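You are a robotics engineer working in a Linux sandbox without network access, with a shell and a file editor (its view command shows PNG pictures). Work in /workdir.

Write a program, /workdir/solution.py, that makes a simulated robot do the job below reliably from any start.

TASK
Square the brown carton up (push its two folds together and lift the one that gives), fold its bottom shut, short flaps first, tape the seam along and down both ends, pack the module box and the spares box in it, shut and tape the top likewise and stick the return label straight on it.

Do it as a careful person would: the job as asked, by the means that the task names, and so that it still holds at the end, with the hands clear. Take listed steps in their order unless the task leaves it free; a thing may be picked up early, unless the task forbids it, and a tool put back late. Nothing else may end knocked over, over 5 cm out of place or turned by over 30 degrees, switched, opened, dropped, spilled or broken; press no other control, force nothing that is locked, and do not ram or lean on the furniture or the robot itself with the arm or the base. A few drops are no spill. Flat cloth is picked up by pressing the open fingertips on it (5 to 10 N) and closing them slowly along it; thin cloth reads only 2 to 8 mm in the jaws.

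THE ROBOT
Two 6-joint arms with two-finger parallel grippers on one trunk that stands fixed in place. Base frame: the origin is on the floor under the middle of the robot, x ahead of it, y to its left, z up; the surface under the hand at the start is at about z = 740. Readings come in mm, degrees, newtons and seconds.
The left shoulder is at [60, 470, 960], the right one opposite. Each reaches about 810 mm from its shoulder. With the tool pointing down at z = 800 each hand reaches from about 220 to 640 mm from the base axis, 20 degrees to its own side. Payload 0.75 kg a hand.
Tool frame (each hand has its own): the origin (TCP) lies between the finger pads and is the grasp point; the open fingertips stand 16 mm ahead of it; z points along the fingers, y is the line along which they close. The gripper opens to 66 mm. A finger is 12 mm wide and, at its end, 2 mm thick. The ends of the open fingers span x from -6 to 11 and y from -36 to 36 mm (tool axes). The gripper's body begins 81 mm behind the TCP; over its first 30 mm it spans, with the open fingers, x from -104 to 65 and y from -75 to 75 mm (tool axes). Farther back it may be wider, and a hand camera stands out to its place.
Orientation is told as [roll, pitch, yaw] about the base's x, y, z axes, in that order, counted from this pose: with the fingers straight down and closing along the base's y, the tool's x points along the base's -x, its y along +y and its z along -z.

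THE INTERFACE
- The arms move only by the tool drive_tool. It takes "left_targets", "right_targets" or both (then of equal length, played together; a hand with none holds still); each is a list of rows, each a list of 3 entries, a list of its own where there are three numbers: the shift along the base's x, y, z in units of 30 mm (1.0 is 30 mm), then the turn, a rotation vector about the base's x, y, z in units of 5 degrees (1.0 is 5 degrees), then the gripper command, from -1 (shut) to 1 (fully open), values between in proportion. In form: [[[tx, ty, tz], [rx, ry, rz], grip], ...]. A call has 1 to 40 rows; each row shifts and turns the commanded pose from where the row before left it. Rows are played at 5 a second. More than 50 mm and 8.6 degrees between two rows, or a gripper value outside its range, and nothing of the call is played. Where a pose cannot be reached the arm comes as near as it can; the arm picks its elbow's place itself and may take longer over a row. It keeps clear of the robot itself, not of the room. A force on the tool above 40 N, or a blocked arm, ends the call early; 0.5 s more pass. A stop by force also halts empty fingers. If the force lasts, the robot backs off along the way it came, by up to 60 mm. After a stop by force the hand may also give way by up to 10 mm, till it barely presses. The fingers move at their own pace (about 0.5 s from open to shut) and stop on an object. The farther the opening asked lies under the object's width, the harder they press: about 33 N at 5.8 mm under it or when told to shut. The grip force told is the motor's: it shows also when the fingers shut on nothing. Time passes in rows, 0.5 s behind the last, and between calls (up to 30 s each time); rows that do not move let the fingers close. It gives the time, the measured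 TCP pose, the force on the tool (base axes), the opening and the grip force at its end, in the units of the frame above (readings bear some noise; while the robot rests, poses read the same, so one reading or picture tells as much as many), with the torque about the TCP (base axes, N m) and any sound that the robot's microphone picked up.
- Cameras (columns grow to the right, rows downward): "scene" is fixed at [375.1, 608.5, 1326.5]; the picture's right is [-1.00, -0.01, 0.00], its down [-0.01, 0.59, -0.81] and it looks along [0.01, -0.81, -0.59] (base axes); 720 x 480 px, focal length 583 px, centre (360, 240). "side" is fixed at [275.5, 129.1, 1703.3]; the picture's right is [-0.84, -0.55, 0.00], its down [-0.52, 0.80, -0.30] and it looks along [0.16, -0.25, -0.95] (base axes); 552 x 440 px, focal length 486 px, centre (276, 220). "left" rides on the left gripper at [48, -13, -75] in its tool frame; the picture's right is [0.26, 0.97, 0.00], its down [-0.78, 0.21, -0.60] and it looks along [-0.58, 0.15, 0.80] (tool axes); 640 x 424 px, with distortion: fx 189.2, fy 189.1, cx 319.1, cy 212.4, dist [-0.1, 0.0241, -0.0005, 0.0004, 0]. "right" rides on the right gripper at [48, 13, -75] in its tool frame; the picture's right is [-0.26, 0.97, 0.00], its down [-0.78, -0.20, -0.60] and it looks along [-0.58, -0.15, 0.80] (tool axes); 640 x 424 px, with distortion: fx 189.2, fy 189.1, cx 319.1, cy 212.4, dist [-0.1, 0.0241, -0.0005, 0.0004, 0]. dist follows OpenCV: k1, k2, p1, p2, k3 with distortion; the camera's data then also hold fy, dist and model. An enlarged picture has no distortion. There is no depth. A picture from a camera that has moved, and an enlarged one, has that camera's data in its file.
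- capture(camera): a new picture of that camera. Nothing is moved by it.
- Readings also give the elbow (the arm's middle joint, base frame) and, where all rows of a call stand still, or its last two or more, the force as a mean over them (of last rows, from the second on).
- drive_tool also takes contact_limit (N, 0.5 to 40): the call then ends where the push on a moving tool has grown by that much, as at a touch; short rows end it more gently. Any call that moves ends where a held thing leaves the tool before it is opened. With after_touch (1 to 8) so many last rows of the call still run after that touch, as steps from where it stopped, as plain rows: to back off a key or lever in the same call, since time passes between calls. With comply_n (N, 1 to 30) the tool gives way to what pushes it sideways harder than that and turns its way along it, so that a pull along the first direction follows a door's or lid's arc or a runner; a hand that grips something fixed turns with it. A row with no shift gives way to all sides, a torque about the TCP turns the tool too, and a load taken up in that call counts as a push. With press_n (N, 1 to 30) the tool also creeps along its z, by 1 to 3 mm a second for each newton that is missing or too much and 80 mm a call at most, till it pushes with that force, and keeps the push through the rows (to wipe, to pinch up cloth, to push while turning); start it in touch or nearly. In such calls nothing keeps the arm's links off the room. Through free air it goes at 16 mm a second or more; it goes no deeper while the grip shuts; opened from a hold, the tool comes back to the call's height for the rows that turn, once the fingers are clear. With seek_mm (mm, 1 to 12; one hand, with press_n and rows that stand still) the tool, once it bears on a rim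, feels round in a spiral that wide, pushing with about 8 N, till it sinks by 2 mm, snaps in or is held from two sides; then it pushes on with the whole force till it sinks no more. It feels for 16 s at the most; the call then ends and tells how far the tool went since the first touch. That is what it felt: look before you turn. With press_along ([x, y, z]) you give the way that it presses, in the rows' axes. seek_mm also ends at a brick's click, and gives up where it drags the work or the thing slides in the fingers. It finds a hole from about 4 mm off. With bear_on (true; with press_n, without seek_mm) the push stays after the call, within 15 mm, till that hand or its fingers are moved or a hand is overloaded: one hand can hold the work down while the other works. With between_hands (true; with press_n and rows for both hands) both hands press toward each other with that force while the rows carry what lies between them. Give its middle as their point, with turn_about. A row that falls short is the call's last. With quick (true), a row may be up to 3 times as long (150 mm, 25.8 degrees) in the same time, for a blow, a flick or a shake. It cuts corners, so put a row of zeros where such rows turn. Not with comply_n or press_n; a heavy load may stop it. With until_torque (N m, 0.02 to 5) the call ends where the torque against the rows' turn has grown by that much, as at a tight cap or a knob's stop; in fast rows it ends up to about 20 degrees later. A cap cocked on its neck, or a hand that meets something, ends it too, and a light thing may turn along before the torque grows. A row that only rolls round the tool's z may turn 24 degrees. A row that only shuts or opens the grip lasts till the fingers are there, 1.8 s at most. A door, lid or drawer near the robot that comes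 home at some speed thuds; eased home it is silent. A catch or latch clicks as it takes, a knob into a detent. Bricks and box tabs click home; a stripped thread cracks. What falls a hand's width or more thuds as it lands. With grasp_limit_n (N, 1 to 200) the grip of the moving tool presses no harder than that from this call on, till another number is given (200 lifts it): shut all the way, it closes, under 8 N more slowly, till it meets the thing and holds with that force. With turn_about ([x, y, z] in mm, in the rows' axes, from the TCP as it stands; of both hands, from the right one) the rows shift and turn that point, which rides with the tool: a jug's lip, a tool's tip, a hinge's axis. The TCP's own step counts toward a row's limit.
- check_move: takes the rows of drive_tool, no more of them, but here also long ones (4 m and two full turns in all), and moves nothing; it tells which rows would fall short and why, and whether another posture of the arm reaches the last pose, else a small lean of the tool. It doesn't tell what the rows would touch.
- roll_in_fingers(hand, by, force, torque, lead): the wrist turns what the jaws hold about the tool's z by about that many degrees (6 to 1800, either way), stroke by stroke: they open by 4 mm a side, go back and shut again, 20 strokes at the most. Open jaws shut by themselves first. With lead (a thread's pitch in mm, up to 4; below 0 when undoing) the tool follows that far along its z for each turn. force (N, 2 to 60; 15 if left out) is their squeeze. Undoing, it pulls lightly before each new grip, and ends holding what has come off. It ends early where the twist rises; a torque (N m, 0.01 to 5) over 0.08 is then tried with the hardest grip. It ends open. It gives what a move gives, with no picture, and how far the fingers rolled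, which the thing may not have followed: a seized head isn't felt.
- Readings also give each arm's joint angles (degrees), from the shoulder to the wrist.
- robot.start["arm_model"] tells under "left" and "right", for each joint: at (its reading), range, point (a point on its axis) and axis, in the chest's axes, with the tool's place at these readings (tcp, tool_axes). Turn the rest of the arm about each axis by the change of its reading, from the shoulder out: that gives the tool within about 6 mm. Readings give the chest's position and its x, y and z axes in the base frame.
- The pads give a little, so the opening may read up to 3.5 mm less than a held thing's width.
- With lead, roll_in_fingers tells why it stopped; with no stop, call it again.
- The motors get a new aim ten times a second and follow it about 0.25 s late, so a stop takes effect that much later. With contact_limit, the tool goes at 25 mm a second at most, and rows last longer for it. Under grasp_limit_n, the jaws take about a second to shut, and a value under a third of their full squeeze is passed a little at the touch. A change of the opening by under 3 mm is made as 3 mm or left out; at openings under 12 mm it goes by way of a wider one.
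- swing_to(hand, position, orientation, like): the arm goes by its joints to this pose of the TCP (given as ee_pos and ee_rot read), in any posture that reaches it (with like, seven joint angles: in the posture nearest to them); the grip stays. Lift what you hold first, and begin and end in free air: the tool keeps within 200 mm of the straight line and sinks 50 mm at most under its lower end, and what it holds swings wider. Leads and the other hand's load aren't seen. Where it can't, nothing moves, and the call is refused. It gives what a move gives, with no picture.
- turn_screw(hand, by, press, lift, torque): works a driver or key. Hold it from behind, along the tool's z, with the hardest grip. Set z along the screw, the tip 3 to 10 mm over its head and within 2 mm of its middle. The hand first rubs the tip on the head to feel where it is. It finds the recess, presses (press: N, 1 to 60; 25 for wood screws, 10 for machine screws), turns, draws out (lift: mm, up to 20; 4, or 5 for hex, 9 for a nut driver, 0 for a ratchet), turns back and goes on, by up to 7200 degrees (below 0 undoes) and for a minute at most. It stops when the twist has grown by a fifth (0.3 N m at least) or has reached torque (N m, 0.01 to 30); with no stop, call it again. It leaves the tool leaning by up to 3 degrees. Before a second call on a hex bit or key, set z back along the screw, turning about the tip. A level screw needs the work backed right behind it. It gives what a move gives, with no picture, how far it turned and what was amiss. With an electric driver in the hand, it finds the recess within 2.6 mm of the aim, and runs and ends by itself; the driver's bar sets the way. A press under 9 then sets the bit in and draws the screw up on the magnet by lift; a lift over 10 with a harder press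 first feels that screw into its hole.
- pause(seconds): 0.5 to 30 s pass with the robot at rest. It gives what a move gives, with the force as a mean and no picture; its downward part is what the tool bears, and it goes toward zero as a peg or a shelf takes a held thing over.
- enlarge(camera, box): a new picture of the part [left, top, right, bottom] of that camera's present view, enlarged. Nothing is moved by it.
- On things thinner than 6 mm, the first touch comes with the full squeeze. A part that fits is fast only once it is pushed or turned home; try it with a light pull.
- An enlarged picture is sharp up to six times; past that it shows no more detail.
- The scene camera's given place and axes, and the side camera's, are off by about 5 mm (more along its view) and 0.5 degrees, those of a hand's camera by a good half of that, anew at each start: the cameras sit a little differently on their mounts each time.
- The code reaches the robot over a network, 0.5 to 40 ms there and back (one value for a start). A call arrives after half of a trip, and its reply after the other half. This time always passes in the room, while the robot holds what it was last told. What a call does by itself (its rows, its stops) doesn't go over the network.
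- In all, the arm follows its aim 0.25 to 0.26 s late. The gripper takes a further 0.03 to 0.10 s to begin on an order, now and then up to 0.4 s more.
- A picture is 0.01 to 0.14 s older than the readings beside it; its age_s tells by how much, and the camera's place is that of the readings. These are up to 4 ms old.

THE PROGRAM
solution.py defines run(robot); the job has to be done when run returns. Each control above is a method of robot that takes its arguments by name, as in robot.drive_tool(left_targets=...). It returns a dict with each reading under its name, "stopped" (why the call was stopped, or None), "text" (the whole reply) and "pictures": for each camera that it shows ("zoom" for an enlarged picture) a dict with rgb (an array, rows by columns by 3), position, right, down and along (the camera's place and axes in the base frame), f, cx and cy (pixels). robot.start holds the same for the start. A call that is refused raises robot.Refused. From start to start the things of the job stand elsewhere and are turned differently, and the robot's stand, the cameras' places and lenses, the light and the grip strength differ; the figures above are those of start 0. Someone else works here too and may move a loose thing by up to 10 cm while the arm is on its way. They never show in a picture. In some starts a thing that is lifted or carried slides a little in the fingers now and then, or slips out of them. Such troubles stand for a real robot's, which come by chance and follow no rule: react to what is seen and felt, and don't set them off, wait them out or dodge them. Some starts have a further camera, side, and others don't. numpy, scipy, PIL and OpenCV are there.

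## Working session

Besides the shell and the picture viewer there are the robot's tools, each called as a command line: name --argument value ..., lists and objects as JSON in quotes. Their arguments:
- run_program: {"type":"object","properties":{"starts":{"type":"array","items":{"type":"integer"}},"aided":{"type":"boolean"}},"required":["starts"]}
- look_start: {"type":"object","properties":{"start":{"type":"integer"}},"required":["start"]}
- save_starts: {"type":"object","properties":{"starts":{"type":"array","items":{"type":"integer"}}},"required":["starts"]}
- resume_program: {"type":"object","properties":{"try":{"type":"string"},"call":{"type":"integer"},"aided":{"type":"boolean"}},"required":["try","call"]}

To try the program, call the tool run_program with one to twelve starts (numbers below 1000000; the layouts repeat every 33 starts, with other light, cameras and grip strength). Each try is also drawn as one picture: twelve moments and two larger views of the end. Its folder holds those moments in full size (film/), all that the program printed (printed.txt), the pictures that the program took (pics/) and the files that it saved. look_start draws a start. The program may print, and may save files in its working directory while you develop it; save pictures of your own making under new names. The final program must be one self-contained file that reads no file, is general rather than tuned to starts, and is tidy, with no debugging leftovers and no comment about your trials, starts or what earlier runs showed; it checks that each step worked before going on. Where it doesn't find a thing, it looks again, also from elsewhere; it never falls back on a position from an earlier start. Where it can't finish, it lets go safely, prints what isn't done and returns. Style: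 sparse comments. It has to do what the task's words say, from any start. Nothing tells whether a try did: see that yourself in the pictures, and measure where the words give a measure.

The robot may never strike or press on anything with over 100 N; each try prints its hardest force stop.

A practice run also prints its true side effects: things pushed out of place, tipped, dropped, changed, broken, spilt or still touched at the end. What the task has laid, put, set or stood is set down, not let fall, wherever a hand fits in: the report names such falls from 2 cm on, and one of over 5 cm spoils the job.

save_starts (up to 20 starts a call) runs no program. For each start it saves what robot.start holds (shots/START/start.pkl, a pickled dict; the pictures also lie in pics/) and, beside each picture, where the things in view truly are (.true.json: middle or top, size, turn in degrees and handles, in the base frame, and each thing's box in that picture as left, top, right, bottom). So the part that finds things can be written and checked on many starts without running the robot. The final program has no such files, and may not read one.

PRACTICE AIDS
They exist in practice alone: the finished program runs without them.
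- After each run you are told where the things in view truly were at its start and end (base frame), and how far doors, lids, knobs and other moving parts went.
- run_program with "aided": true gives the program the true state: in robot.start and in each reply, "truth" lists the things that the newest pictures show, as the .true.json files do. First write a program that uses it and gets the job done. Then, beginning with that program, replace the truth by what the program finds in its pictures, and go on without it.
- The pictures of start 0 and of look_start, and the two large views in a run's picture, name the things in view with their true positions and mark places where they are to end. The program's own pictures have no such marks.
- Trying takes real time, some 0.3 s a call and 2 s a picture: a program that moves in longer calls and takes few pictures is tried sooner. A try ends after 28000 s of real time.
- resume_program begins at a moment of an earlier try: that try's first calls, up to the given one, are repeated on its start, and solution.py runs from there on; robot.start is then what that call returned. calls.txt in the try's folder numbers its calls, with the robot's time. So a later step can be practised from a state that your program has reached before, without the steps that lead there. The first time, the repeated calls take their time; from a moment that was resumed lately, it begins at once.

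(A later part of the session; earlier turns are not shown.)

run_program --starts '[0,2,3,5,8,11,16,19,24,27]' --aided true

```text
start 0: the program ran to its end; ended at 82 s after 34 calls; force stops 0; side effects: none; picture: runs/081_start0/film.png
truly, at the start (base frame, mm): brown carton middle [447.0, -181.0, 742.0], turned -125.0 degrees; module box middle [360.0, -5.0, 755.0], turned -3.0 degrees; brown carton inside top [413.0, -157.0, 813.0], turned -125.0 degrees; spares box middle [361.0, 160.0, 756.0], turned 100.0 degrees; return label middle [484.0, 142.0, 815.0], turned -106.0 degrees; label feeder middle [516.0, 133.0, 777.0], turned -106.0 degrees; brown carton back bottom flap middle [298.0, -247.0, 751.0], turned to 0.0 degrees (shut 90.0, open 0.0); brown carton left bottom flap middle [399.0, -110.0, 748.0], turned to 0.0 degrees (shut 90.0, open 0.0); brown carton front bottom flap middle [379.0, -133.0, 742.0], turned to 0.0 degrees (shut 90.0, open 0.0); brown carton back wall middle [366.0, -295.0, 751.0], turned to 178.0 degrees (shut 90.0, open 0.0); brown carton left wall middle [464.0, -156.0, 748.0], turned to 2.0 degrees (shut 90.0, open 0.0); brown carton back top flap middle [435.0, -344.0, 751.0], turned to 0.0 degrees (shut 90.0, open 0.0); brown carton left top flap middle [530.0, -203.0, 748.0], turned to 0.0 degrees (shut 90.0, open 0.0); brown carton front top flap middle [515.0, -229.0, 742.0], turned to 0.0 degrees (shut 90.0, open 0.0); power socket middle [375.0, 310.0, 749.0], turned 3.0 degrees; guide pin middle [440.0, 310.0, 753.0], turned -87.0 degrees
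truly, at the end (base frame, mm): brown carton middle [447.0, -181.0, 742.0], turned -125.0 degrees; module box middle [360.0, -5.0, 755.0], turned -3.0 degrees; brown carton inside top [413.0, -157.0, 813.0], turned -125.0 degrees; spares box middle [361.0, 160.0, 756.0], turned 100.0 degrees; return label middle [484.0, 142.0, 815.0], turned -106.0 degrees; blue tape gun middle [438.0, -524.0, 769.0], turned 11.0 degrees; label feeder middle [516.0, 133.0, 777.0], turned -106.0 degrees; power socket middle [375.0, 310.0, 749.0], turned 3.0 degrees; guide pin middle [440.0, 310.0, 753.0], turned -87.0 degrees; brown carton right top flap middle [414.0, -366.0, 744.0], turned to -0.0 degrees (shut 90.0, open 0.0); brown carton back top flap middle [435.0, -344.0, 751.0], turned to 0.0 degrees (shut 90.0, open 0.0); guide pin middle [500.0, 310.0, 753.0], turned -95.0 degrees; capacitor middle [370.0, 365.0, 753.0], turned -95.0 degrees; magnet foot middle [435.0, 365.0, 750.0], turned -88.0 degrees; brown carton right wall middle [349.0, -320.0, 744.0], turned to 2.0 degrees (shut 90.0, open 0.0); brown carton back wall middle [366.0, -295.0, 751.0], turned to 178.0 degrees (shut 90.0, open 0.0)
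truly, parts that move: brown carton back bottom flap turns from 90 (shut) to 0 (open) degrees: 0 at the start, 0 to 0 on the way, 0 at the end; brown carton left bottom flap turns from 90 (shut) to 0 (open) degrees: 0 at the start, 0 to 0 on the way, 0 at the end; brown carton front bottom flap turns from 90 (shut) to 0 (open) degrees: 0 at the start, 0 to 0 on the way, 0 at the end; brown carton back wall turns from 90 (shut) to 0 (open) degrees: 178 at the start, 178 to 178 on the way, 178 at the end; brown carton left wall turns from 90 (shut) to 0 (open) degrees: 2 at the start, 2 to 2 on the way, 2 at the end; brown carton back top flap turns from 90 (shut) to 0 (open) degrees: 0 at the start, 0 to 0 on the way, 0 at the end; brown carton left top flap turns from 90 (shut) to 0 (open) degrees: 0 at the start, 0 to 0 on the way, 0 at the end; brown carton front top flap turns from 90 (shut) to 0 (open) degrees: 0 at the start, 0 to 0 on the way, 0 at the end

start 2: the program ran to its end; ended at 81 s after 34 calls; force stops 0; side effects: none; picture: runs/081_start2/film.png
truly, at the start (base frame, mm): brown carton middle [378.0, -168.0, 742.0], turned -40.0 degrees; module box middle [423.0, 44.0, 755.0], turned 16.0 degrees; brown carton inside top [351.0, -201.0, 813.0], turned -40.0 degrees; spares box middle [375.0, 216.0, 756.0], turned -129.0 degrees; return label middle [575.0, 125.0, 815.0], turned -97.0 degrees; brown carton left wall middle [355.0, -149.0, 748.0], turned to 2.0 degrees (shut 90.0, open 0.0); brown carton left bottom flap middle [303.0, -211.0, 748.0], turned to 0.0 degrees (shut 90.0, open 0.0); brown carton front bottom flap middle [324.0, -233.0, 742.0], turned to 0.0 degrees (shut 90.0, open 0.0); brown carton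 left top flap middle [406.0, -88.0, 748.0], turned to 0.0 degrees (shut 90.0, open 0.0); brown carton front top flap middle [431.0, -104.0, 742.0], turned to 0.0 degrees (shut 90.0, open 0.0); brown carton back wall middle [485.0, -258.0, 751.0], turned to 178.0 degrees (shut 90.0, open 0.0); label feeder middle [608.0, 121.0, 777.0], turned -97.0 degrees; brown carton back bottom flap middle [432.0, -322.0, 751.0], turned to 0.0 degrees (shut 90.0, open 0.0); brown carton back top flap middle [539.0, -193.0, 751.0], turned to 0.0 degrees (shut 90.0, open 0.0); power socket middle [375.0, 360.0, 749.0], turned 3.0 degrees; guide pin middle [440.0, 360.0, 753.0], turned -87.0 degrees
truly, at the end (base frame, mm): brown carton middle [378.0, -168.0, 742.0], turned -40.0 degrees; module box middle [423.0, 44.0, 755.0], turned 16.0 degrees; brown carton inside top [351.0, -201.0, 813.0], turned -40.0 degrees; spares box middle [375.0, 216.0, 756.0], turned -129.0 degrees; return label middle [575.0, 125.0, 815.0], turned -97.0 degrees; blue tape gun middle [497.0, -484.0, 769.0], turned 22.0 degrees; power socket middle [375.0, 360.0, 749.0], turned 3.0 degrees; guide pin middle [440.0, 360.0, 753.0], turned -87.0 degrees; brown carton right bottom flap middle [457.0, -339.0, 744.0], turned to -0.0 degrees (shut 90.0, open 0.0); brown carton back bottom flap middle [432.0, -322.0, 751.0], turned to 0.0 degrees (shut 90.0, open 0.0); guide pin middle [500.0, 360.0, 753.0], turned -95.0 degrees; capacitor middle [370.0, 415.0, 753.0], turned -95.0 degrees; magnet foot middle [435.0, 415.0, 750.0], turned -88.0 degrees; magnet foot middle [495.0, 415.0, 750.0], turned -86.0 degrees; brown carton back wall middle [485.0, -258.0, 751.0], turned to 178.0 degrees (shut 90.0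, open 0.0); label feeder middle [608.0, 121.0, 777.0], turned -97.0 degrees
truly, parts that move: brown carton left wall turns from 90 (shut) to 0 (open) degrees: 2 at the start, 2 to 2 on the way, 2 at the end; brown carton left bottom flap turns from 90 (shut) to 0 (open) degrees: 0 at the start, 0 to 0 on the way, 0 at the end; brown carton front bottom flap turns from 90 (shut) to 0 (open) degrees: 0 at the start, 0 to 0 on the way, 0 at the end; brown carton left top flap turns from 90 (shut) to 0 (open) degrees: 0 at the start, 0 to 0 on the way, 0 at the end; brown carton front top flap turns from 90 (shut) to 0 (open) degrees: 0 at the start, 0 to 0 on the way, 0 at the end; brown carton back wall turns from 90 (shut) to 0 (open) degrees: 178 at the start, 178 to 178 on the way, 178 at the end; brown carton back bottom flap turns from 90 (shut) to 0 (open) degrees: 0 at the start, 0 to 0 on the way, 0 at the end; brown carton back top flap turns from 90 (shut) to 0 (open) degrees: 0 at the start, 0 to 0 on the way, 0 at the end

start 3: the program ran to its end; ended at 83 s after 34 calls; force stops 0; side effects: none; picture: runs/081_start3/film.png
truly, at the start (base frame, mm): brown carton middle [384.0, -143.0, 742.0], turned -80.0 degrees; module box middle [240.0, 130.0, 755.0], turned -74.0 degrees; brown carton inside top [342.0, -151.0, 813.0], turned -80.0 degrees; spares box middle [359.0, 167.0, 756.0], turned -24.0 degrees; return label middle [470.0, 93.0, 815.0], turned -104.0 degrees; label feeder middle [502.0, 85.0, 777.0], turned -104.0 degrees; brown carton left bottom flap middle [300.0, -128.0, 748.0], turned to 0.0 degrees (shut 90.0, open 0.0); brown carton front bottom flap middle [301.0, -158.0, 742.0], turned to 0.0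 degrees (shut 90.0, open 0.0); brown carton left wall middle [378.0, -114.0, 748.0], turned to 2.0 degrees (shut 90.0, open 0.0); brown carton left top flap middle [457.0, -100.0, 748.0], turned to 0.0 degrees (shut 90.0, open 0.0); brown carton back bottom flap middle [326.0, -296.0, 751.0], turned to 0.0 degrees (shut 90.0, open 0.0); brown carton back wall middle [409.0, -281.0, 751.0], turned to 178.0 degrees (shut 90.0, open 0.0); brown carton front top flap middle [466.0, -128.0, 742.0], turned to 0.0 degrees (shut 90.0, open 0.0); brown carton back top flap middle [491.0, -266.0, 751.0], turned to 0.0 degrees (shut 90.0, open 0.0); power socket middle [325.0, 360.0, 749.0], turned 3.0 degrees; guide pin middle [390.0, 360.0, 753.0], turned -87.0 degrees
truly, at the end (base frame, mm): brown carton middle [384.0, -143.0, 742.0], turned -80.0 degrees; module box middle [240.0, 130.0, 755.0], turned -74.0 degrees; brown carton inside top [342.0, -151.0, 813.0], turned -80.0 degrees; spares box middle [359.0, 167.0, 756.0], turned -24.0 degrees; return label middle [470.0, 93.0, 815.0], turned -104.0 degrees; blue tape gun middle [436.0, -499.0, 769.0], turned 6.0 degrees; label feeder middle [502.0, 85.0, 777.0], turned -104.0 degrees; guide pin middle [390.0, 360.0, 753.0], turned -87.0 degrees; power socket middle [325.0, 360.0, 749.0], turned 3.0 degrees; brown carton right wall middle [414.0, -311.0, 744.0], turned to 2.0 degrees (shut 90.0, open 0.0); guide pin middle [450.0, 360.0, 753.0], turned -95.0 degrees; brown carton right bottom flap middle [335.0, -325.0, 744.0], turned to -0.0 degrees (shut 90.0, open 0.0); brown carton right top flap middle [493.0, -296.0, 744.0], turned to -0.0 degrees (shut 90.0, open 0.0); brown carton back wall middle [409.0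, -281.0, 751.0], turned to 178.0 degrees (shut 90.0, open 0.0); brown carton back bottom flap middle [326.0, -296.0, 751.0], turned to 0.0 degrees (shut 90.0, open 0.0); brown carton back top flap middle [491.0, -266.0, 751.0], turned to 0.0 degrees (shut 90.0, open 0.0)
truly, parts that move: brown carton left bottom flap turns from 90 (shut) to 0 (open) degrees: 0 at the start, 0 to 0 on the way, 0 at the end; brown carton front bottom flap turns from 90 (shut) to 0 (open) degrees: 0 at the start, 0 to 0 on the way, 0 at the end; brown carton left wall turns from 90 (shut) to 0 (open) degrees: 2 at the start, 2 to 2 on the way, 2 at the end; brown carton left top flap turns from 90 (shut) to 0 (open) degrees: 0 at the start, 0 to 0 on the way, 0 at the end; brown carton back bottom flap turns from 90 (shut) to 0 (open) degrees: 0 at the start, 0 to 0 on the way, 0 at the end; brown carton back wall turns from 90 (shut) to 0 (open) degrees: 178 at the start, 178 to 178 on the way, 178 at the end; brown carton front top flap turns from 90 (shut) to 0 (open) degrees: 0 at the start, 0 to 0 on the way, 0 at the end; brown carton back top flap turns from 90 (shut) to 0 (open) degrees: 0 at the start, 0 to 0 on the way, 0 at the end

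start 5: the program ran to its end; ended at 80 s after 34 calls; force stops 0; side effects: none; picture: runs/081_start5/film.png
truly, at the start (base frame, mm): module box middle [408.0, 91.0, 755.0], turned -5.0 degrees; brown carton inside top [431.0, -69.0, 813.0], turned -110.0 degrees; spares box middle [391.0, 203.0, 756.0], turned 108.0 degrees; return label middle [579.0, 130.0, 815.0], turned -62.0 degrees; brown carton left bottom flap middle [406.0, -28.0, 748.0], turned to 0.0 degrees (shut 90.0, open 0.0); brown carton back bottom flap middle [345.0, -187.0, 751.0], turned to 0.0 degrees (shut 90.0, open 0.0); brown carton front bottom flap middle [392.0, -55.0, 742.0], turned to 0.0 degrees (shut 90.0, open 0.0); brown carton right bottom flap middle [338.0, -217.0, 744.0], turned to -0.0 degrees (shut 90.0, open 0.0); brown carton left wall middle [481.0, -55.0, 748.0], turned to 2.0 degrees (shut 90.0, open 0.0); label feeder middle [608.0, 146.0, 777.0], turned -62.0 degrees; brown carton back wall middle [424.0, -215.0, 751.0], turned to 178.0 degrees (shut 90.0, open 0.0); power socket middle [425.0, 410.0, 749.0], turned 3.0 degrees; brown carton right wall middle [414.0, -244.0, 744.0], turned to 2.0 degrees (shut 90.0, open 0.0); guide pin middle [490.0, 410.0, 753.0], turned -87.0 degrees; brown carton left top flap middle [556.0, -82.0, 748.0], turned to 0.0 degrees (shut 90.0, open 0.0); capacitor middle [420.0, 465.0, 753.0], turned -95.0 degrees
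truly, at the end (base frame, mm): brown carton middle [471.0, -84.0, 742.0], turned -110.0 degrees; module box middle [408.0, 91.0, 755.0], turned -5.0 degrees; brown carton inside top [431.0, -69.0, 813.0], turned -110.0 degrees; spares box middle [391.0, 203.0, 756.0], turned 108.0 degrees; return label middle [579.0, 130.0, 815.0], turned -62.0 degrees; blue tape gun middle [494.0, -410.0, 769.0], turned 10.0 degrees; brown carton right top flap middle [489.0, -271.0, 744.0], turned to -0.0 degrees (shut 90.0, open 0.0); brown carton back top flap middle [503.0, -244.0, 751.0], turned to 0.0 degrees (shut 90.0, open 0.0); label feeder middle [608.0, 146.0, 777.0], turned -62.0 degrees; brown carton right wall middle [414.0, -244.0, 744.0], turned to 2.0 degrees (shut 90.0, open 0.0); power socket middle [425.0, 410.0, 749.0], turned 3.0 degrees; brown carton back wall middle [424.0, -215.0, 751.0], turned to 178.0 degrees (shut 90.0, open 0.0); guide pin middle [490.0, 410.0, 753.0], turned -87.0 degrees; brown carton left bottom flap middle [406.0, -28.0, 748.0], turned to 0.0 degrees (shut 90.0, open 0.0); guide pin middle [550.0, 410.0, 753.0], turned -95.0 degrees; brown carton front bottom flap middle [392.0, -55.0, 742.0], turned to 0.0 degrees (shut 90.0, open 0.0)
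truly, parts that move: brown carton left bottom flap turns from 90 (shut) to 0 (open) degrees: 0 at the start, 0 to 0 on the way, 0 at the end; brown carton back bottom flap turns from 90 (shut) to 0 (open) degrees: 0 at the start, 0 to 0 on the way, 0 at the end; brown carton front bottom flap turns from 90 (shut) to 0 (open) degrees: 0 at the start, 0 to 0 on the way, 0 at the end; brown carton right bottom flap turns from 90 (shut) to 0 (open) degrees: -0 at the start, -0 to -0 on the way, -0 at the end; brown carton left wall turns from 90 (shut) to 0 (open) degrees: 2 at the start, 2 to 2 on the way, 2 at the end; brown carton back wall turns from 90 (shut) to 0 (open) degrees: 178 at the start, 178 to 178 on the way, 178 at the end; brown carton right wall turns from 90 (shut) to 0 (open) degrees: 2 at the start, 2 to 2 on the way, 2 at the end; brown carton left top flap turns from 90 (shut) to 0 (open) degrees: 0 at the start, 0 to 0 on the way, 0 at the end

start 8: the program ran to its end; ended at 80 s after 34 calls; force stops 0; side effects: none; picture: runs/081_start8/film.png
truly, at the start (base frame, mm): brown carton middle [463.0, -96.0, 742.0], turned -76.0 degrees; module box middle [403.0, 92.0, 755.0], turned -2.0 degrees; brown carton inside top [422.0, -106.0, 813.0], turned -76.0 degrees; spares box middle [447.0, 308.0, 756.0], turned -97.0 degrees; return label middle [637.0, 142.0, 815.0], turned -61.0 degrees; brown carton front bottom flap middle [382.0, -116.0, 742.0], turned to 0.0 degrees (shut 90.0, open 0.0); brown carton left bottom flap middle [378.0, -86.0, 748.0], turned to 0.0 degrees (shut 90.0, open 0.0); brown carton back bottom flap middle [415.0, -252.0, 751.0], turned to 0.0 degrees (shut 90.0, open 0.0); brown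 carton left wall middle [456.0, -66.0, 748.0], turned to 2.0 degrees (shut 90.0, open 0.0); brown carton back wall middle [497.0, -231.0, 751.0], turned to 178.0 degrees (shut 90.0, open 0.0); brown carton right bottom flap middle [426.0, -280.0, 744.0], turned to -0.0 degrees (shut 90.0, open 0.0); brown carton right wall middle [504.0, -261.0, 744.0], turned to 2.0 degrees (shut 90.0, open 0.0); brown carton left top flap middle [533.0, -47.0, 748.0], turned to 0.0 degrees (shut 90.0, open 0.0); brown carton front top flap middle [544.0, -75.0, 742.0], turned to 0.0 degrees (shut 90.0, open 0.0); brown carton back top flap middle [578.0, -211.0, 751.0], turned to 0.0 degrees (shut 90.0, open 0.0); brown carton right top flap middle [581.0, -241.0, 744.0], turned to -0.0 degrees (shut 90.0, open 0.0)
truly, at the end (base frame, mm): brown carton middle [463.0, -96.0, 742.0], turned -76.0 degrees; module box middle [403.0, 92.0, 755.0], turned -2.0 degrees; brown carton inside top [422.0, -106.0, 813.0], turned -76.0 degrees; spares box middle [447.0, 308.0, 756.0], turned -97.0 degrees; return label middle [637.0, 142.0, 815.0], turned -61.0 degrees; blue tape gun middle [520.0, -420.0, 769.0], turned 24.0 degrees; guide pin middle [490.0, 410.0, 753.0], turned -87.0 degrees; power socket middle [425.0, 410.0, 749.0], turned 3.0 degrees; guide pin middle [550.0, 410.0, 753.0], turned -95.0 degrees; capacitor middle [420.0, 465.0, 753.0], turned -95.0 degrees; magnet foot middle [485.0, 465.0, 750.0], turned -88.0 degrees; brown carton right wall middle [504.0, -261.0, 744.0], turned to 2.0 degrees (shut 90.0, open 0.0); magnet foot middle [545.0, 465.0, 750.0], turned -86.0 degrees; brown carton right bottom flap middle [426.0, -280.0, 744.0], turned to -0.0 degrees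 (shut 90.0, open 0.0); brown carton back wall middle [497.0, -231.0, 751.0], turned to 178.0 degrees (shut 90.0, open 0.0); brown carton right top flap middle [581.0, -241.0, 744.0], turned to -0.0 degrees (shut 90.0, open 0.0)
truly, parts that move: brown carton front bottom flap turns from 90 (shut) to 0 (open) degrees: 0 at the start, 0 to 0 on the way, 0 at the end; brown carton left bottom flap turns from 90 (shut) to 0 (open) degrees: 0 at the start, 0 to 0 on the way, 0 at the end; brown carton back bottom flap turns from 90 (shut) to 0 (open) degrees: 0 at the start, 0 to 0 on the way, 0 at the end; brown carton left wall turns from 90 (shut) to 0 (open) degrees: 2 at the start, 2 to 2 on the way, 2 at the end; brown carton back wall turns from 90 (shut) to 0 (open) degrees: 178 at the start, 178 to 178 on the way, 178 at the end; brown carton right bottom flap turns from 90 (shut) to 0 (open) degrees: -0 at the start, -0 to -0 on the way, -0 at the end; brown carton right wall turns from 90 (shut) to 0 (open) degrees: 2 at the start, 2 to 2 on the way, 2 at the end; brown carton left top flap turns from 90 (shut) to 0 (open) degrees: 0 at the start, 0 to 0 on the way, 0 at the end

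start 11: the program ran to its end; ended at 80 s after 34 calls; force stops 0; side effects: none; picture: runs/081_start11/film.png
truly, at the start (base frame, mm): brown carton middle [365.0, -53.0, 742.0], turned -112.0 degrees; module box middle [317.0, 171.0, 755.0], turned -43.0 degrees; brown carton inside top [326.0, -37.0, 813.0], turned -112.0 degrees; spares box middle [333.0, 354.0, 756.0], turned -7.0 degrees; return label middle [472.0, 250.0, 815.0], turned -82.0 degrees; brown carton left wall middle [376.0, -25.0, 748.0], turned to 2.0 degrees (shut 90.0, open 0.0); brown carton left bottom flap middle [302.0, 5.0, 748.0], turned to 0.0 degrees (shut 90.0, open 0.0); brown carton front bottom flap middle [287.0, -21.0, 742.0], turned to 0.0 degrees (shut 90.0, open 0.0); brown carton left top flap middle [451.0, -55.0, 748.0], turned to 0.0 degrees (shut 90.0, open 0.0); brown carton front top flap middle [443.0, -84.0, 742.0], turned to 0.0 degrees (shut 90.0, open 0.0); brown carton back wall middle [313.0, -183.0, 751.0], turned to 178.0 degrees (shut 90.0, open 0.0); brown carton back bottom flap middle [235.0, -151.0, 751.0], turned to 0.0 degrees (shut 90.0, open 0.0); brown carton back top flap middle [390.0, -214.0, 751.0], turned to 0.0 degrees (shut 90.0, open 0.0); label feeder middle [505.0, 255.0, 777.0], turned -82.0 degrees; power socket middle [325.0, 460.0, 749.0], turned 3.0 degrees; guide pin middle [390.0, 460.0, 753.0], turned -87.0 degrees
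truly, at the end (base frame, mm): module box middle [317.0, 171.0, 755.0], turned -43.0 degrees; brown carton inside top [326.0, -37.0, 813.0], turned -112.0 degrees; spares box middle [333.0, 354.0, 756.0], turned -7.0 degrees; return label middle [472.0, 250.0, 815.0], turned -82.0 degrees; blue tape gun middle [532.0, -413.0, 769.0], turned -3.0 degrees; power socket middle [325.0, 460.0, 749.0], turned 3.0 degrees; guide pin middle [390.0, 460.0, 753.0], turned -87.0 degrees; guide pin middle [450.0, 460.0, 753.0], turned -95.0 degrees; capacitor middle [320.0, 515.0, 753.0], turned -95.0 degrees; magnet foot middle [385.0, 515.0, 750.0], turned -88.0 degrees; label feeder middle [505.0, 255.0, 777.0], turned -82.0 degrees; magnet foot middle [445.0, 515.0, 750.0], turned -86.0 degrees; capacitor middle [320.0, 575.0, 753.0], turned -92.0 degrees; magnet foot middle [385.0, 575.0, 750.0], turned -89.0 degrees; magnet foot middle [445.0, 575.0, 750.0], turned -90.0 degrees; brown carton back top flap middle [390.0, -214.0, 751.0], turned to 0.0 degrees (shut 90.0, open 0.0)
truly, parts that move: brown carton left wall turns from 90 (shut) to 0 (open) degrees: 2 at the start, 2 to 2 on the way, 2 at the end; brown carton left bottom flap turns from 90 (shut) to 0 (open) degrees: 0 at the start, 0 to 0 on the way, 0 at the end; brown carton front bottom flap turns from 90 (shut) to 0 (open) degrees: 0 at the start, 0 to 0 on the way, 0 at the end; brown carton left top flap turns from 90 (shut) to 0 (open) degrees: 0 at the start, 0 to 0 on the way, 0 at the end; brown carton front top flap turns from 90 (shut) to 0 (open) degrees: 0 at the start, 0 to 0 on the way, 0 at the end; brown carton back wall turns from 90 (shut) to 0 (open) degrees: 178 at the start, 178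 to 178 on the way, 178 at the end; brown carton back bottom flap turns from 90 (shut) to 0 (open) degrees: 0 at the start, 0 to 0 on the way, 0 at the end; brown carton back top flap turns from 90 (shut) to 0 (open) degrees: 0 at the start, 0 to 0 on the way, 0 at the end

start 16: the program ran to its end; ended at 81 s after 34 calls; force stops 0; side effects: none; picture: runs/081_start16/film.png
truly, at the start (base frame, mm): brown carton middle [432.0, -74.0, 742.0], turned -66.0 degrees; module box middle [306.0, 104.0, 755.0], turned -5.0 degrees; brown carton inside top [393.0, -91.0, 813.0], turned -66.0 degrees; spares box middle [341.0, 197.0, 756.0], turned 5.0 degrees; return label middle [470.0, 124.0, 815.0], turned -86.0 degrees; brown carton left bottom flap middle [347.0, -79.0, 748.0], turned to 0.0 degrees (shut 90.0, open 0.0); brown carton front bottom flap middle [355.0, -108.0, 742.0], turned to 0.0 degrees (shut 90.0, open 0.0); brown carton left wall middle [419.0, -46.0, 748.0], turned to 2.0 degrees (shut 90.0, open 0.0); brown carton back bottom flap middle [413.0, -236.0, 751.0], turned to 0.0 degrees (shut 90.0, open 0.0); brown carton left top flap middle [492.0, -13.0, 748.0], turned to 0.0 degrees (shut 90.0, open 0.0); brown carton back wall middle [490.0, -201.0, 751.0], turned to 178.0 degrees (shut 90.0, open 0.0); brown carton front top flap middle [508.0, -39.0, 742.0], turned to 0.0 degrees (shut 90.0, open 0.0); brown carton right bottom flap middle [429.0, -261.0, 744.0], turned to -0.0 degrees (shut 90.0, open 0.0); label feeder middle [503.0, 126.0, 777.0], turned -86.0 degrees; brown carton back top flap middle [566.0, -166.0, 751.0], turned to 0.0 degrees (shut 90.0, open 0.0); blue tape gun middle [435.0, -404.0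, 769.0], turned 6.0 degrees
truly, at the end (base frame, mm): brown carton middle [432.0, -74.0, 742.0], turned -66.0 degrees; module box middle [306.0, 104.0, 755.0], turned -5.0 degrees; brown carton inside top [393.0, -91.0, 813.0], turned -66.0 degrees; spares box middle [341.0, 197.0, 756.0], turned 5.0 degrees; return label middle [470.0, 124.0, 815.0], turned -86.0 degrees; blue tape gun middle [435.0, -404.0, 769.0], turned 6.0 degrees; label feeder middle [503.0, 126.0, 777.0], turned -86.0 degrees; brown carton right bottom flap middle [429.0, -261.0, 744.0], turned to -0.0 degrees (shut 90.0, open 0.0); brown carton back bottom flap middle [413.0, -236.0, 751.0], turned to 0.0 degrees (shut 90.0, open 0.0); power socket middle [325.0, 410.0, 749.0], turned 3.0 degrees; guide pin middle [390.0, 410.0, 753.0], turned -87.0 degrees; brown carton back wall middle [490.0, -201.0, 751.0], turned to 178.0 degrees (shut 90.0, open 0.0); guide pin middle [450.0, 410.0, 753.0], turned -95.0 degrees; brown carton left wall middle [419.0, -46.0, 748.0], turned to 2.0 degrees (shut 90.0, open 0.0); brown carton left top flap middle [492.0, -13.0, 748.0], turned to 0.0 degrees (shut 90.0, open 0.0); capacitor middle [320.0, 465.0, 753.0], turned -95.0 degrees
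truly, parts that move: brown carton left bottom flap turns from 90 (shut) to 0 (open) degrees: 0 at the start, 0 to 0 on the way, 0 at the end; brown carton front bottom flap turns from 90 (shut) to 0 (open) degrees: 0 at the start, 0 to 0 on the way, 0 at the end; brown carton left wall turns from 90 (shut) to 0 (open) degrees: 2 at the start, 2 to 2 on the way, 2 at the end; brown carton back bottom flap turns from 90 (shut) to 0 (open) degrees: 0 at the start, 0 to 0 on the way, 0 at the end; brown carton left top flap turns from 90 (shut) to 0 (open) degrees: 0 at the start, 0 to 0 on the way, 0 at the end; brown carton back wall turns from 90 (shut) to 0 (open) degrees: 178 at the start, 178 to 178 on the way, 178 at the end; brown carton front top flap turns from 90 (shut) to 0 (open) degrees: 0 at the start, 0 to 0 on the way, 0 at the end; brown carton right bottom flap turns from 90 (shut) to 0 (open) degrees: -0 at the start, -0 to -0 on the way, -0 at the end

start 19: the program ran to its end; ended at 79 s after 34 calls; force stops 0; side effects: none; picture: runs/081_start19/film.png
truly, at the start (base frame, mm): module box middle [387.0, 79.0, 755.0], turned -2.0 degrees; brown carton inside top [467.0, -160.0, 813.0], turned -124.0 degrees; spares box middle [358.0, 225.0, 756.0], turned -39.0 degrees; return label middle [524.0, 49.0, 815.0], turned -85.0 degrees; brown carton back bottom flap middle [354.0, -252.0, 751.0], turned to 0.0 degrees (shut 90.0, open 0.0); brown carton front bottom flap middle [433.0, -136.0, 742.0], turned to 0.0 degrees (shut 90.0, open 0.0); brown carton left bottom flap middle [453.0, -114.0, 748.0], turned to 0.0 degrees (shut 90.0, open 0.0); brown carton right bottom flap middle [341.0, -279.0, 744.0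], turned to -0.0 degrees (shut 90.0, open 0.0); brown carton back wall middle [424.0, -299.0, 751.0], turned to 178.0 degrees (shut 90.0, open 0.0); brown carton left wall middle [519.0, -158.0, 748.0], turned to 2.0 degrees (shut 90.0, open 0.0); brown carton right wall middle [407.0, -324.0, 744.0], turned to 2.0 degrees (shut 90.0, open 0.0); brown carton back top flap middle [493.0, -346.0, 751.0], turned to 0.0 degrees (shut 90.0, open 0.0); brown carton left top flap middle [585.0, -203.0, 748.0], turned to 0.0 degrees (shut 90.0, open 0.0); brown carton front top flap middle [572.0, -230.0, 742.0], turned to 0.0 degrees (shut 90.0, open 0.0); label feeder middle [557.0, 52.0, 777.0], turned -85.0 degrees; power socket middle [375.0, 360.0, 749.0], turned 3.0 degrees
truly, at the end (base frame, mm): module box middle [387.0, 79.0, 755.0], turned -2.0 degrees; brown carton inside top [467.0, -160.0, 813.0], turned -124.0 degrees; spares box middle [358.0, 225.0, 756.0], turned -39.0 degrees; return label middle [524.0, 49.0, 815.0], turned -85.0 degrees; blue tape gun middle [491.0, -470.0, 769.0], turned -1.0 degrees; brown carton back top flap middle [493.0, -346.0, 751.0], turned to 0.0 degrees (shut 90.0, open 0.0); power socket middle [375.0, 360.0, 749.0], turned 3.0 degrees; guide pin middle [440.0, 360.0, 753.0], turned -87.0 degrees; brown carton right wall middle [407.0, -324.0, 744.0], turned to 2.0 degrees (shut 90.0, open 0.0); capacitor middle [370.0, 415.0, 753.0], turned -95.0 degrees; guide pin middle [500.0, 360.0, 753.0], turned -95.0 degrees; brown carton back wall middle [424.0, -299.0, 751.0], turned to 178.0 degrees (shut 90.0, open 0.0); magnet foot middle [435.0, 415.0, 750.0], turned -88.0 degrees; magnet foot middle [495.0, 415.0, 750.0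], turned -86.0 degrees; label feeder middle [557.0, 52.0, 777.0], turned -85.0 degrees; capacitor middle [370.0, 475.0, 753.0], turned -92.0 degrees
truly, parts that move: brown carton back bottom flap turns from 90 (shut) to 0 (open) degrees: 0 at the start, 0 to 0 on the way, 0 at the end; brown carton front bottom flap turns from 90 (shut) to 0 (open) degrees: 0 at the start, 0 to 0 on the way, 0 at the end; brown carton left bottom flap turns from 90 (shut) to 0 (open) degrees: 0 at the start, 0 to 0 on the way, 0 at the end; brown carton right bottom flap turns from 90 (shut) to 0 (open) degrees: -0 at the start, -0 to -0 on the way, -0 at the end; brown carton back wall turns from 90 (shut) to 0 (open) degrees: 178 at the start, 178 to 178 on the way, 178 at the end; brown carton left wall turns from 90 (shut) to 0 (open) degrees: 2 at the start, 2 to 2 on the way, 2 at the end; brown carton right wall turns from 90 (shut) to 0 (open) degrees: 2 at the start, 2 to 2 on the way, 2 at the end; brown carton back top flap turns from 90 (shut) to 0 (open) degrees: 0 at the start, 0 to 0 on the way, 0 at the end

start 24: the program ran to its end; ended at 82 s after 34 calls; force stops 0; side effects: none; picture: runs/081_start24/film.png
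truly, at the start (base frame, mm): brown carton middle [337.0, -168.0, 742.0], turned -77.0 degrees; module box middle [318.0, 34.0, 755.0], turned -7.0 degrees; brown carton inside top [296.0, -178.0, 813.0], turned -77.0 degrees; spares box middle [308.0, 138.0, 756.0], turned -103.0 degrees; return label middle [446.0, 153.0, 815.0], turned -93.0 degrees; brown carton back top flap middle [451.0, -285.0, 751.0], turned to 0.0 degrees (shut 90.0, open 0.0); brown carton back wall middle [370.0, -304.0, 751.0], turned to 178.0 degrees (shut 90.0, open 0.0); brown carton right wall middle [377.0, -334.0, 744.0], turned to 2.0 degrees (shut 90.0, open 0.0); label feeder middle [479.0, 152.0, 777.0], turned -93.0 degrees; blue tape gun middle [432.0, -463.0, 769.0], turned -3.0 degrees; brown carton front top flap middle [419.0, -149.0, 742.0], turned to 0.0 degrees (shut 90.0, open 0.0); brown carton back bottom flap middle [288.0, -324.0, 751.0], turned to 0.0 degrees (shut 90.0, open 0.0); brown carton left top flap middle [408.0, -121.0, 748.0], turned to 0.0 degrees (shut 90.0, open 0.0); brown carton right bottom flap middle [299.0, -352.0, 744.0], turned to -0.0 degrees (shut 90.0, open 0.0); brown carton left wall middle [330.0, -139.0, 748.0], turned to 2.0 degrees (shut 90.0, open 0.0); brown carton front bottom flap middle [255.0, -188.0, 742.0], turned to 0.0 degrees (shut 90.0, open 0.0)
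truly, at the end (base frame, mm): brown carton middle [337.0, -168.0, 742.0], turned -77.0 degrees; module box middle [318.0, 34.0, 755.0], turned -7.0 degrees; brown carton inside top [296.0, -178.0, 813.0], turned -77.0 degrees; spares box middle [308.0, 138.0, 756.0], turned -103.0 degrees; return label middle [446.0, 153.0, 815.0], turned -93.0 degrees; blue tape gun middle [432.0, -463.0, 769.0], turned -3.0 degrees; label feeder middle [479.0, 152.0, 777.0], turned -93.0 degrees; brown carton right wall middle [377.0, -334.0, 744.0], turned to 2.0 degrees (shut 90.0, open 0.0); brown carton back wall middle [370.0, -304.0, 751.0], turned to 178.0 degrees (shut 90.0, open 0.0); brown carton back top flap middle [451.0, -285.0, 751.0], turned to 0.0 degrees (shut 90.0, open 0.0); brown carton right bottom flap middle [299.0, -352.0, 744.0], turned to -0.0 degrees (shut 90.0, open 0.0); brown carton back bottom flap middle [288.0, -324.0, 751.0], turned to 0.0 degrees (shut 90.0, open 0.0); power socket middle [325.0, 360.0, 749.0], turned 3.0 degrees; guide pin middle [390.0, 360.0, 753.0], turned -87.0 degrees; guide pin middle [450.0, 360.0, 753.0], turned -95.0 degrees; brown carton left top flap middle [408.0, -121.0, 748.0], turned to 0.0 degrees (shut 90.0, open 0.0)
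truly, parts that move: brown carton back top flap turns from 90 (shut) to 0 (open) degrees: 0 at the start, 0 to 0 on the way, 0 at the end; brown carton back wall turns from 90 (shut) to 0 (open) degrees: 178 at the start, 178 to 178 on the way, 178 at the end; brown carton right wall turns from 90 (shut) to 0 (open) degrees: 2 at the start, 2 to 2 on the way, 2 at the end; brown carton front top flap turns from 90 (shut) to 0 (open) degrees: 0 at the start, 0 to 0 on the way, 0 at the end; brown carton back bottom flap turns from 90 (shut) to 0 (open) degrees: 0 at the start, 0 to 0 on the way, 0 at the end; brown carton left top flap turns from 90 (shut) to 0 (open) degrees: 0 at the start, 0 to 0 on the way, 0 at the end; brown carton right bottom flap turns from 90 (shut) to 0 (open) degrees: -0 at the start, -0 to -0 on the way, -0 at the end; brown carton left wall turns from 90 (shut) to 0 (open) degrees: 2 at the start, 2 to 2 on the way, 2 at the end

start 27: the program ran to its end; ended at 82 s after 34 calls; force stops 0; side effects: none; picture: runs/081_start27/film.png
truly, at the start (base frame, mm): brown carton middle [441.0, -144.0, 742.0], turned -88.0 degrees; module box middle [327.0, 28.0, 755.0], turned 8.0 degrees; brown carton inside top [399.0, -145.0, 813.0], turned -88.0 degrees; spares box middle [320.0, 146.0, 756.0], turned 29.0 degrees; return label middle [486.0, 153.0, 815.0], turned -98.0 degrees; label feeder middle [518.0, 149.0, 777.0], turned -98.0 degrees; brown carton left bottom flap middle [360.0, -116.0, 748.0], turned to 0.0 degrees (shut 90.0, open 0.0); brown carton front bottom flap middle [357.0, -146.0, 742.0], turned to 0.0 degrees (shut 90.0, open 0.0); power socket middle [325.0, 360.0, 749.0], turned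 3.0 degrees; guide pin middle [390.0, 360.0, 753.0], turned -87.0 degrees; brown carton left wall middle [440.0, -114.0, 748.0], turned to 2.0 degrees (shut 90.0, open 0.0); guide pin middle [450.0, 360.0, 753.0], turned -95.0 degrees; brown carton back bottom flap middle [362.0, -286.0, 751.0], turned to 0.0 degrees (shut 90.0, open 0.0); capacitor middle [320.0, 415.0, 753.0], turned -95.0 degrees; magnet foot middle [385.0, 415.0, 750.0], turned -88.0 degrees; brown carton right bottom flap middle [366.0, -316.0, 744.0], turned to -0.0 degrees (shut 90.0, open 0.0)
truly, at the end (base frame, mm): brown carton middle [441.0, -144.0, 742.0], turned -88.0 degrees; module box middle [327.0, 28.0, 755.0], turned 8.0 degrees; brown carton inside top [399.0, -145.0, 813.0], turned -88.0 degrees; spares box middle [320.0, 146.0, 756.0], turned 29.0 degrees; return label middle [486.0, 153.0, 815.0], turned -98.0 degrees; blue tape gun middle [394.0, -475.0, 769.0], turned 14.0 degrees; label feeder middle [518.0, 149.0, 777.0], turned -98.0 degrees; brown carton right bottom flap middle [366.0, -316.0, 744.0], turned to -0.0 degrees (shut 90.0, open 0.0); brown carton right wall middle [446.0, -314.0, 744.0], turned to 2.0 degrees (shut 90.0, open 0.0); brown carton back bottom flap middle [362.0, -286.0, 751.0], turned to 0.0 degrees (shut 90.0, open 0.0); brown carton back wall middle [445.0, -284.0, 751.0], turned to 178.0 degrees (shut 90.0, open 0.0); power socket middle [325.0, 360.0, 749.0], turned 3.0 degrees; guide pin middle [390.0, 360.0, 753.0], turned -87.0 degrees; brown carton back top flap middle [529.0, -281.0, 751.0], turned to 0.0 degrees (shut 90.0, open 0.0); guide pin middle [450.0, 360.0, 753.0], turned -95.0 degrees; brown carton left bottom flap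 middle [360.0, -116.0, 748.0], turned to 0.0 degrees (shut 90.0, open 0.0)
truly, parts that move: brown carton left bottom flap turns from 90 (shut) to 0 (open) degrees: 0 at the start, 0 to 0 on the way, 0 at the end; brown carton front bottom flap turns from 90 (shut) to 0 (open) degrees: 0 at the start, 0 to 0 on the way, 0 at the end; brown carton left wall turns from 90 (shut) to 0 (open) degrees: 2 at the start, 2 to 2 on the way, 2 at the end; brown carton back bottom flap turns from 90 (shut) to 0 (open) degrees: 0 at the start, 0 to 0 on the way, 0 at the end; brown carton right bottom flap turns from 90 (shut) to 0 (open) degrees: -0 at the start, -0 to -0 on the way, -0 at the end; brown carton back wall turns from 90 (shut) to 0 (open) degrees: 178 at the start, 178 to 178 on the way, 178 at the end; brown carton back top flap turns from 90 (shut) to 0 (open) degrees: 0 at the start, 0 to 0 on the way, 0 at the end; brown carton right top flap turns from 90 (shut) to 0 (open) degrees: -0 at the start, -0 to -0 on the way, -0 at the end
```

```bash
cd /workdir; cat > dev/data.py <<'EOF'
import pickle, glob, numpy as np, cv2
def load(run):
    return pickle.load(open(glob.glob(f'/workdir/runs/{run}/**/log.pkl', recursive=True)[0], 'rb'))
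def mont(ims, cols, fn='/tmp/m.png', scale=1):
    ims = [cv2.resize(i, None, fx=scale, fy=scale, interpolation=cv2.INTER_AREA) for i in ims] if scale != 1 else ims
    h = max(i.shape[0] for i in ims); w = max(i.shape[1] for i in ims)
    W = np.zeros((h * ((len(ims) + cols - 1) // cols), w * cols, 3), np.uint8)
    for i, im in enumerate(ims): W[i // cols * h:i // cols * h + im.shape[0], i % cols * w:i % cols * w + im.shape[1]] = im
    cv2.imwrite(fn, W[..., ::-1])
SV = [0, 2, 3, 5, 8, 11, 16, 19, 24, 27]
EOF
cd dev; python3 -c "
from data import *
ims=[]
for s in SV:
    L=load(f'081_start{s}')
    ims+=[L[i]['r']['pictures'][L[i]['h']]['rgb'][:300] for i in (0,9)]
    print(s,[(e['h'][0]) for e in L][:12])
mont(ims,4,scale=0.62)
print(L[0]['r']['pictures']['left'].keys())
"
```

```text
0 ['l', 'r', 'l', 'r', 's', 'l', 'r', 'l', 'r', 's', 'l', 'r']
2 ['l', 'r', 'l', 'r', 's', 'l', 'r', 'l', 'r', 's', 'l', 'r']
3 ['l', 'r', 'l', 'r', 's', 'l', 'r', 'l', 'r', 's', 'l', 'r']
5 ['l', 'r', 'l', 'r', 's', 'l', 'r', 'l', 'r', 's', 'l', 'r']
8 ['l', 'r', 'l', 'r', 's', 'l', 'r', 'l', 'r', 's', 'l', 'r']
11 ['l', 'r', 'l', 'r', 's', 'l', 'r', 'l', 'r', 's', 'l', 'r']
16 ['l', 'r', 'l', 'r', 's', 'l', 'r', 'l', 'r', 's', 'l', 'r']
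19 ['l', 'r', 'l', 'r', 's', 'l', 'r', 'l', 'r', 's', 'l', 'r']
24 ['l', 'r', 'l', 'r', 's', 'l', 'r', 'l', 'r', 's', 'l', 'r']
27 ['l', 'r', 'l', 'r', 's', 'l', 'r', 'l', 'r', 's', 'l', 'r']
dict_keys(['position', 'right', 'down', 'along', 'f', 'cx', 'cy', 'fy', 'dist', 'model', 'age_s', 'rgb'])
```

View /tmp/m.png

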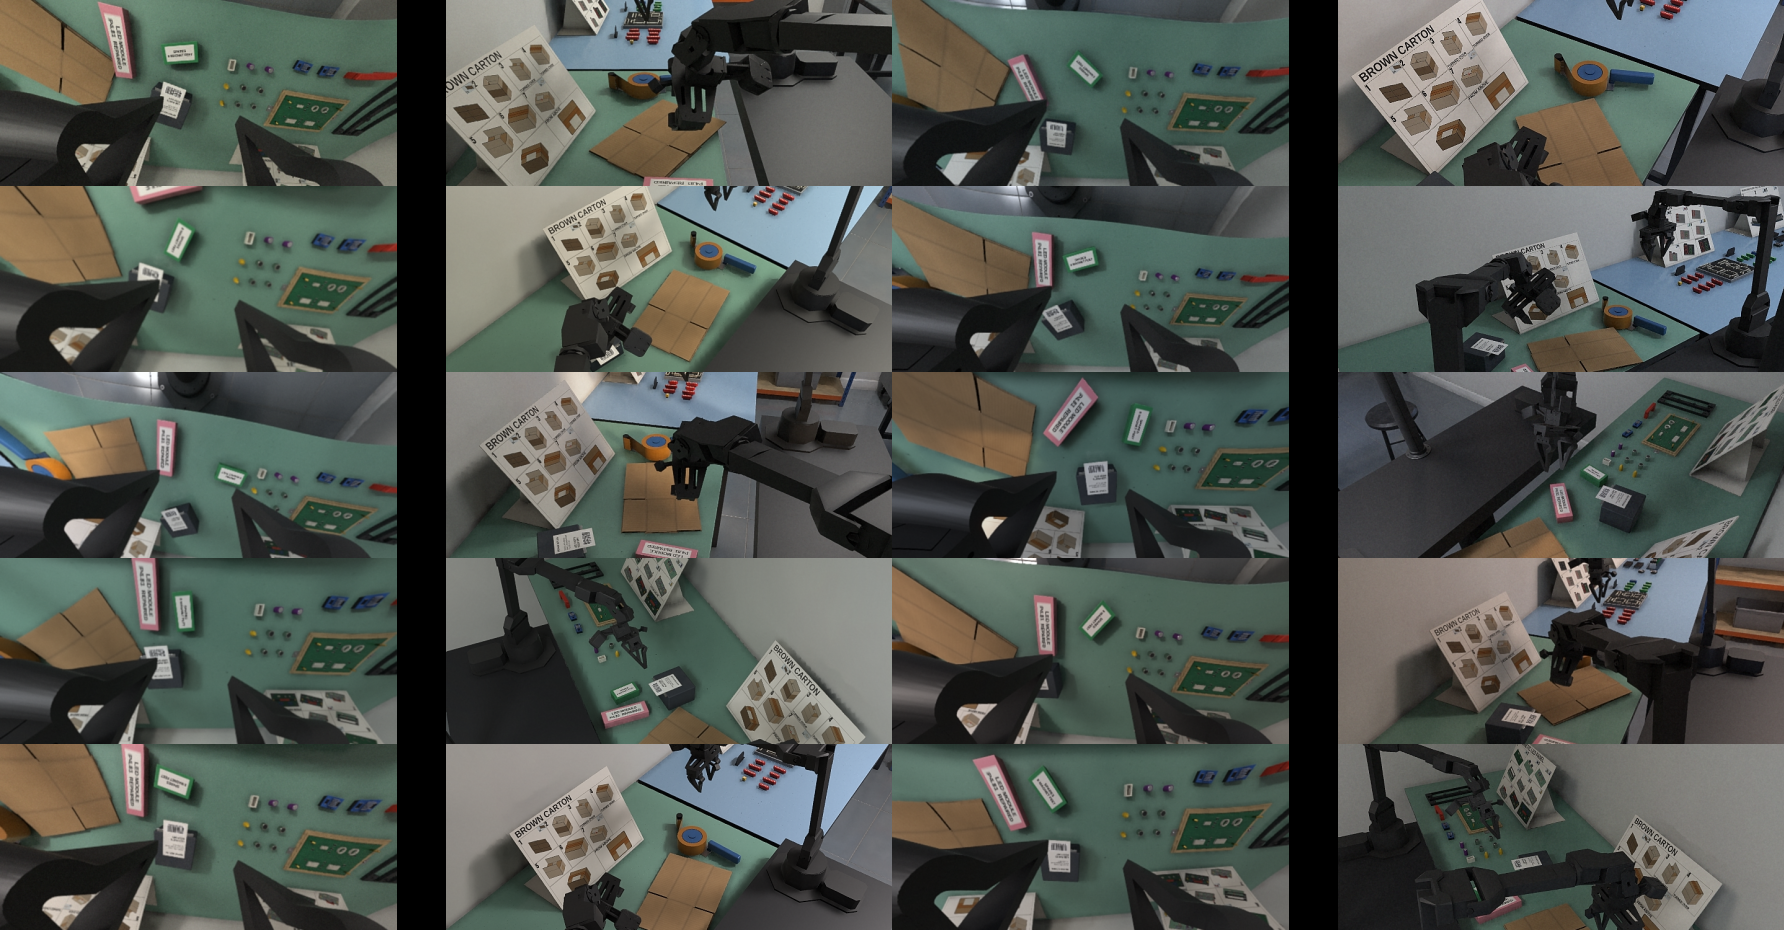

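```bash
cd /workdir/dev; python3 -c "
from data import *
L=load('080_start28')
ims=[list(e['r']['pictures'].values())[0]['rgb'] for e in L[-3:]]
print([i.shape for i in ims])
L=load('081_start2'); ims[0]=L[-4]['r']['pictures']['right']['rgb']
ims.append(cv2.resize(L[9]['r']['pictures']['scene']['rgb'][60:200,290:500],None,fx=3,fy=3,interpolation=cv2.INTER_CUBIC))
ims=[cv2.resize(i,(640,424)) for i in ims]
mont(ims,2)
print([t for t in L[-4]['r']['truth'] if 'gun' in t['name']])
"
```

```text
[(424, 640, 3), (424, 640, 3), (422, 640, 3)]
[{'name': 'blue tape gun', 'centre': [497.0, -484.0, 769.0], 'size': [307.0, 125.0, 58.0], 'yaw': 22.0, 'tilt': 0, 'foot_top_z': [740.0, 798.0], 'handles': [[417.0, -536.0, 769.0]]}]
```

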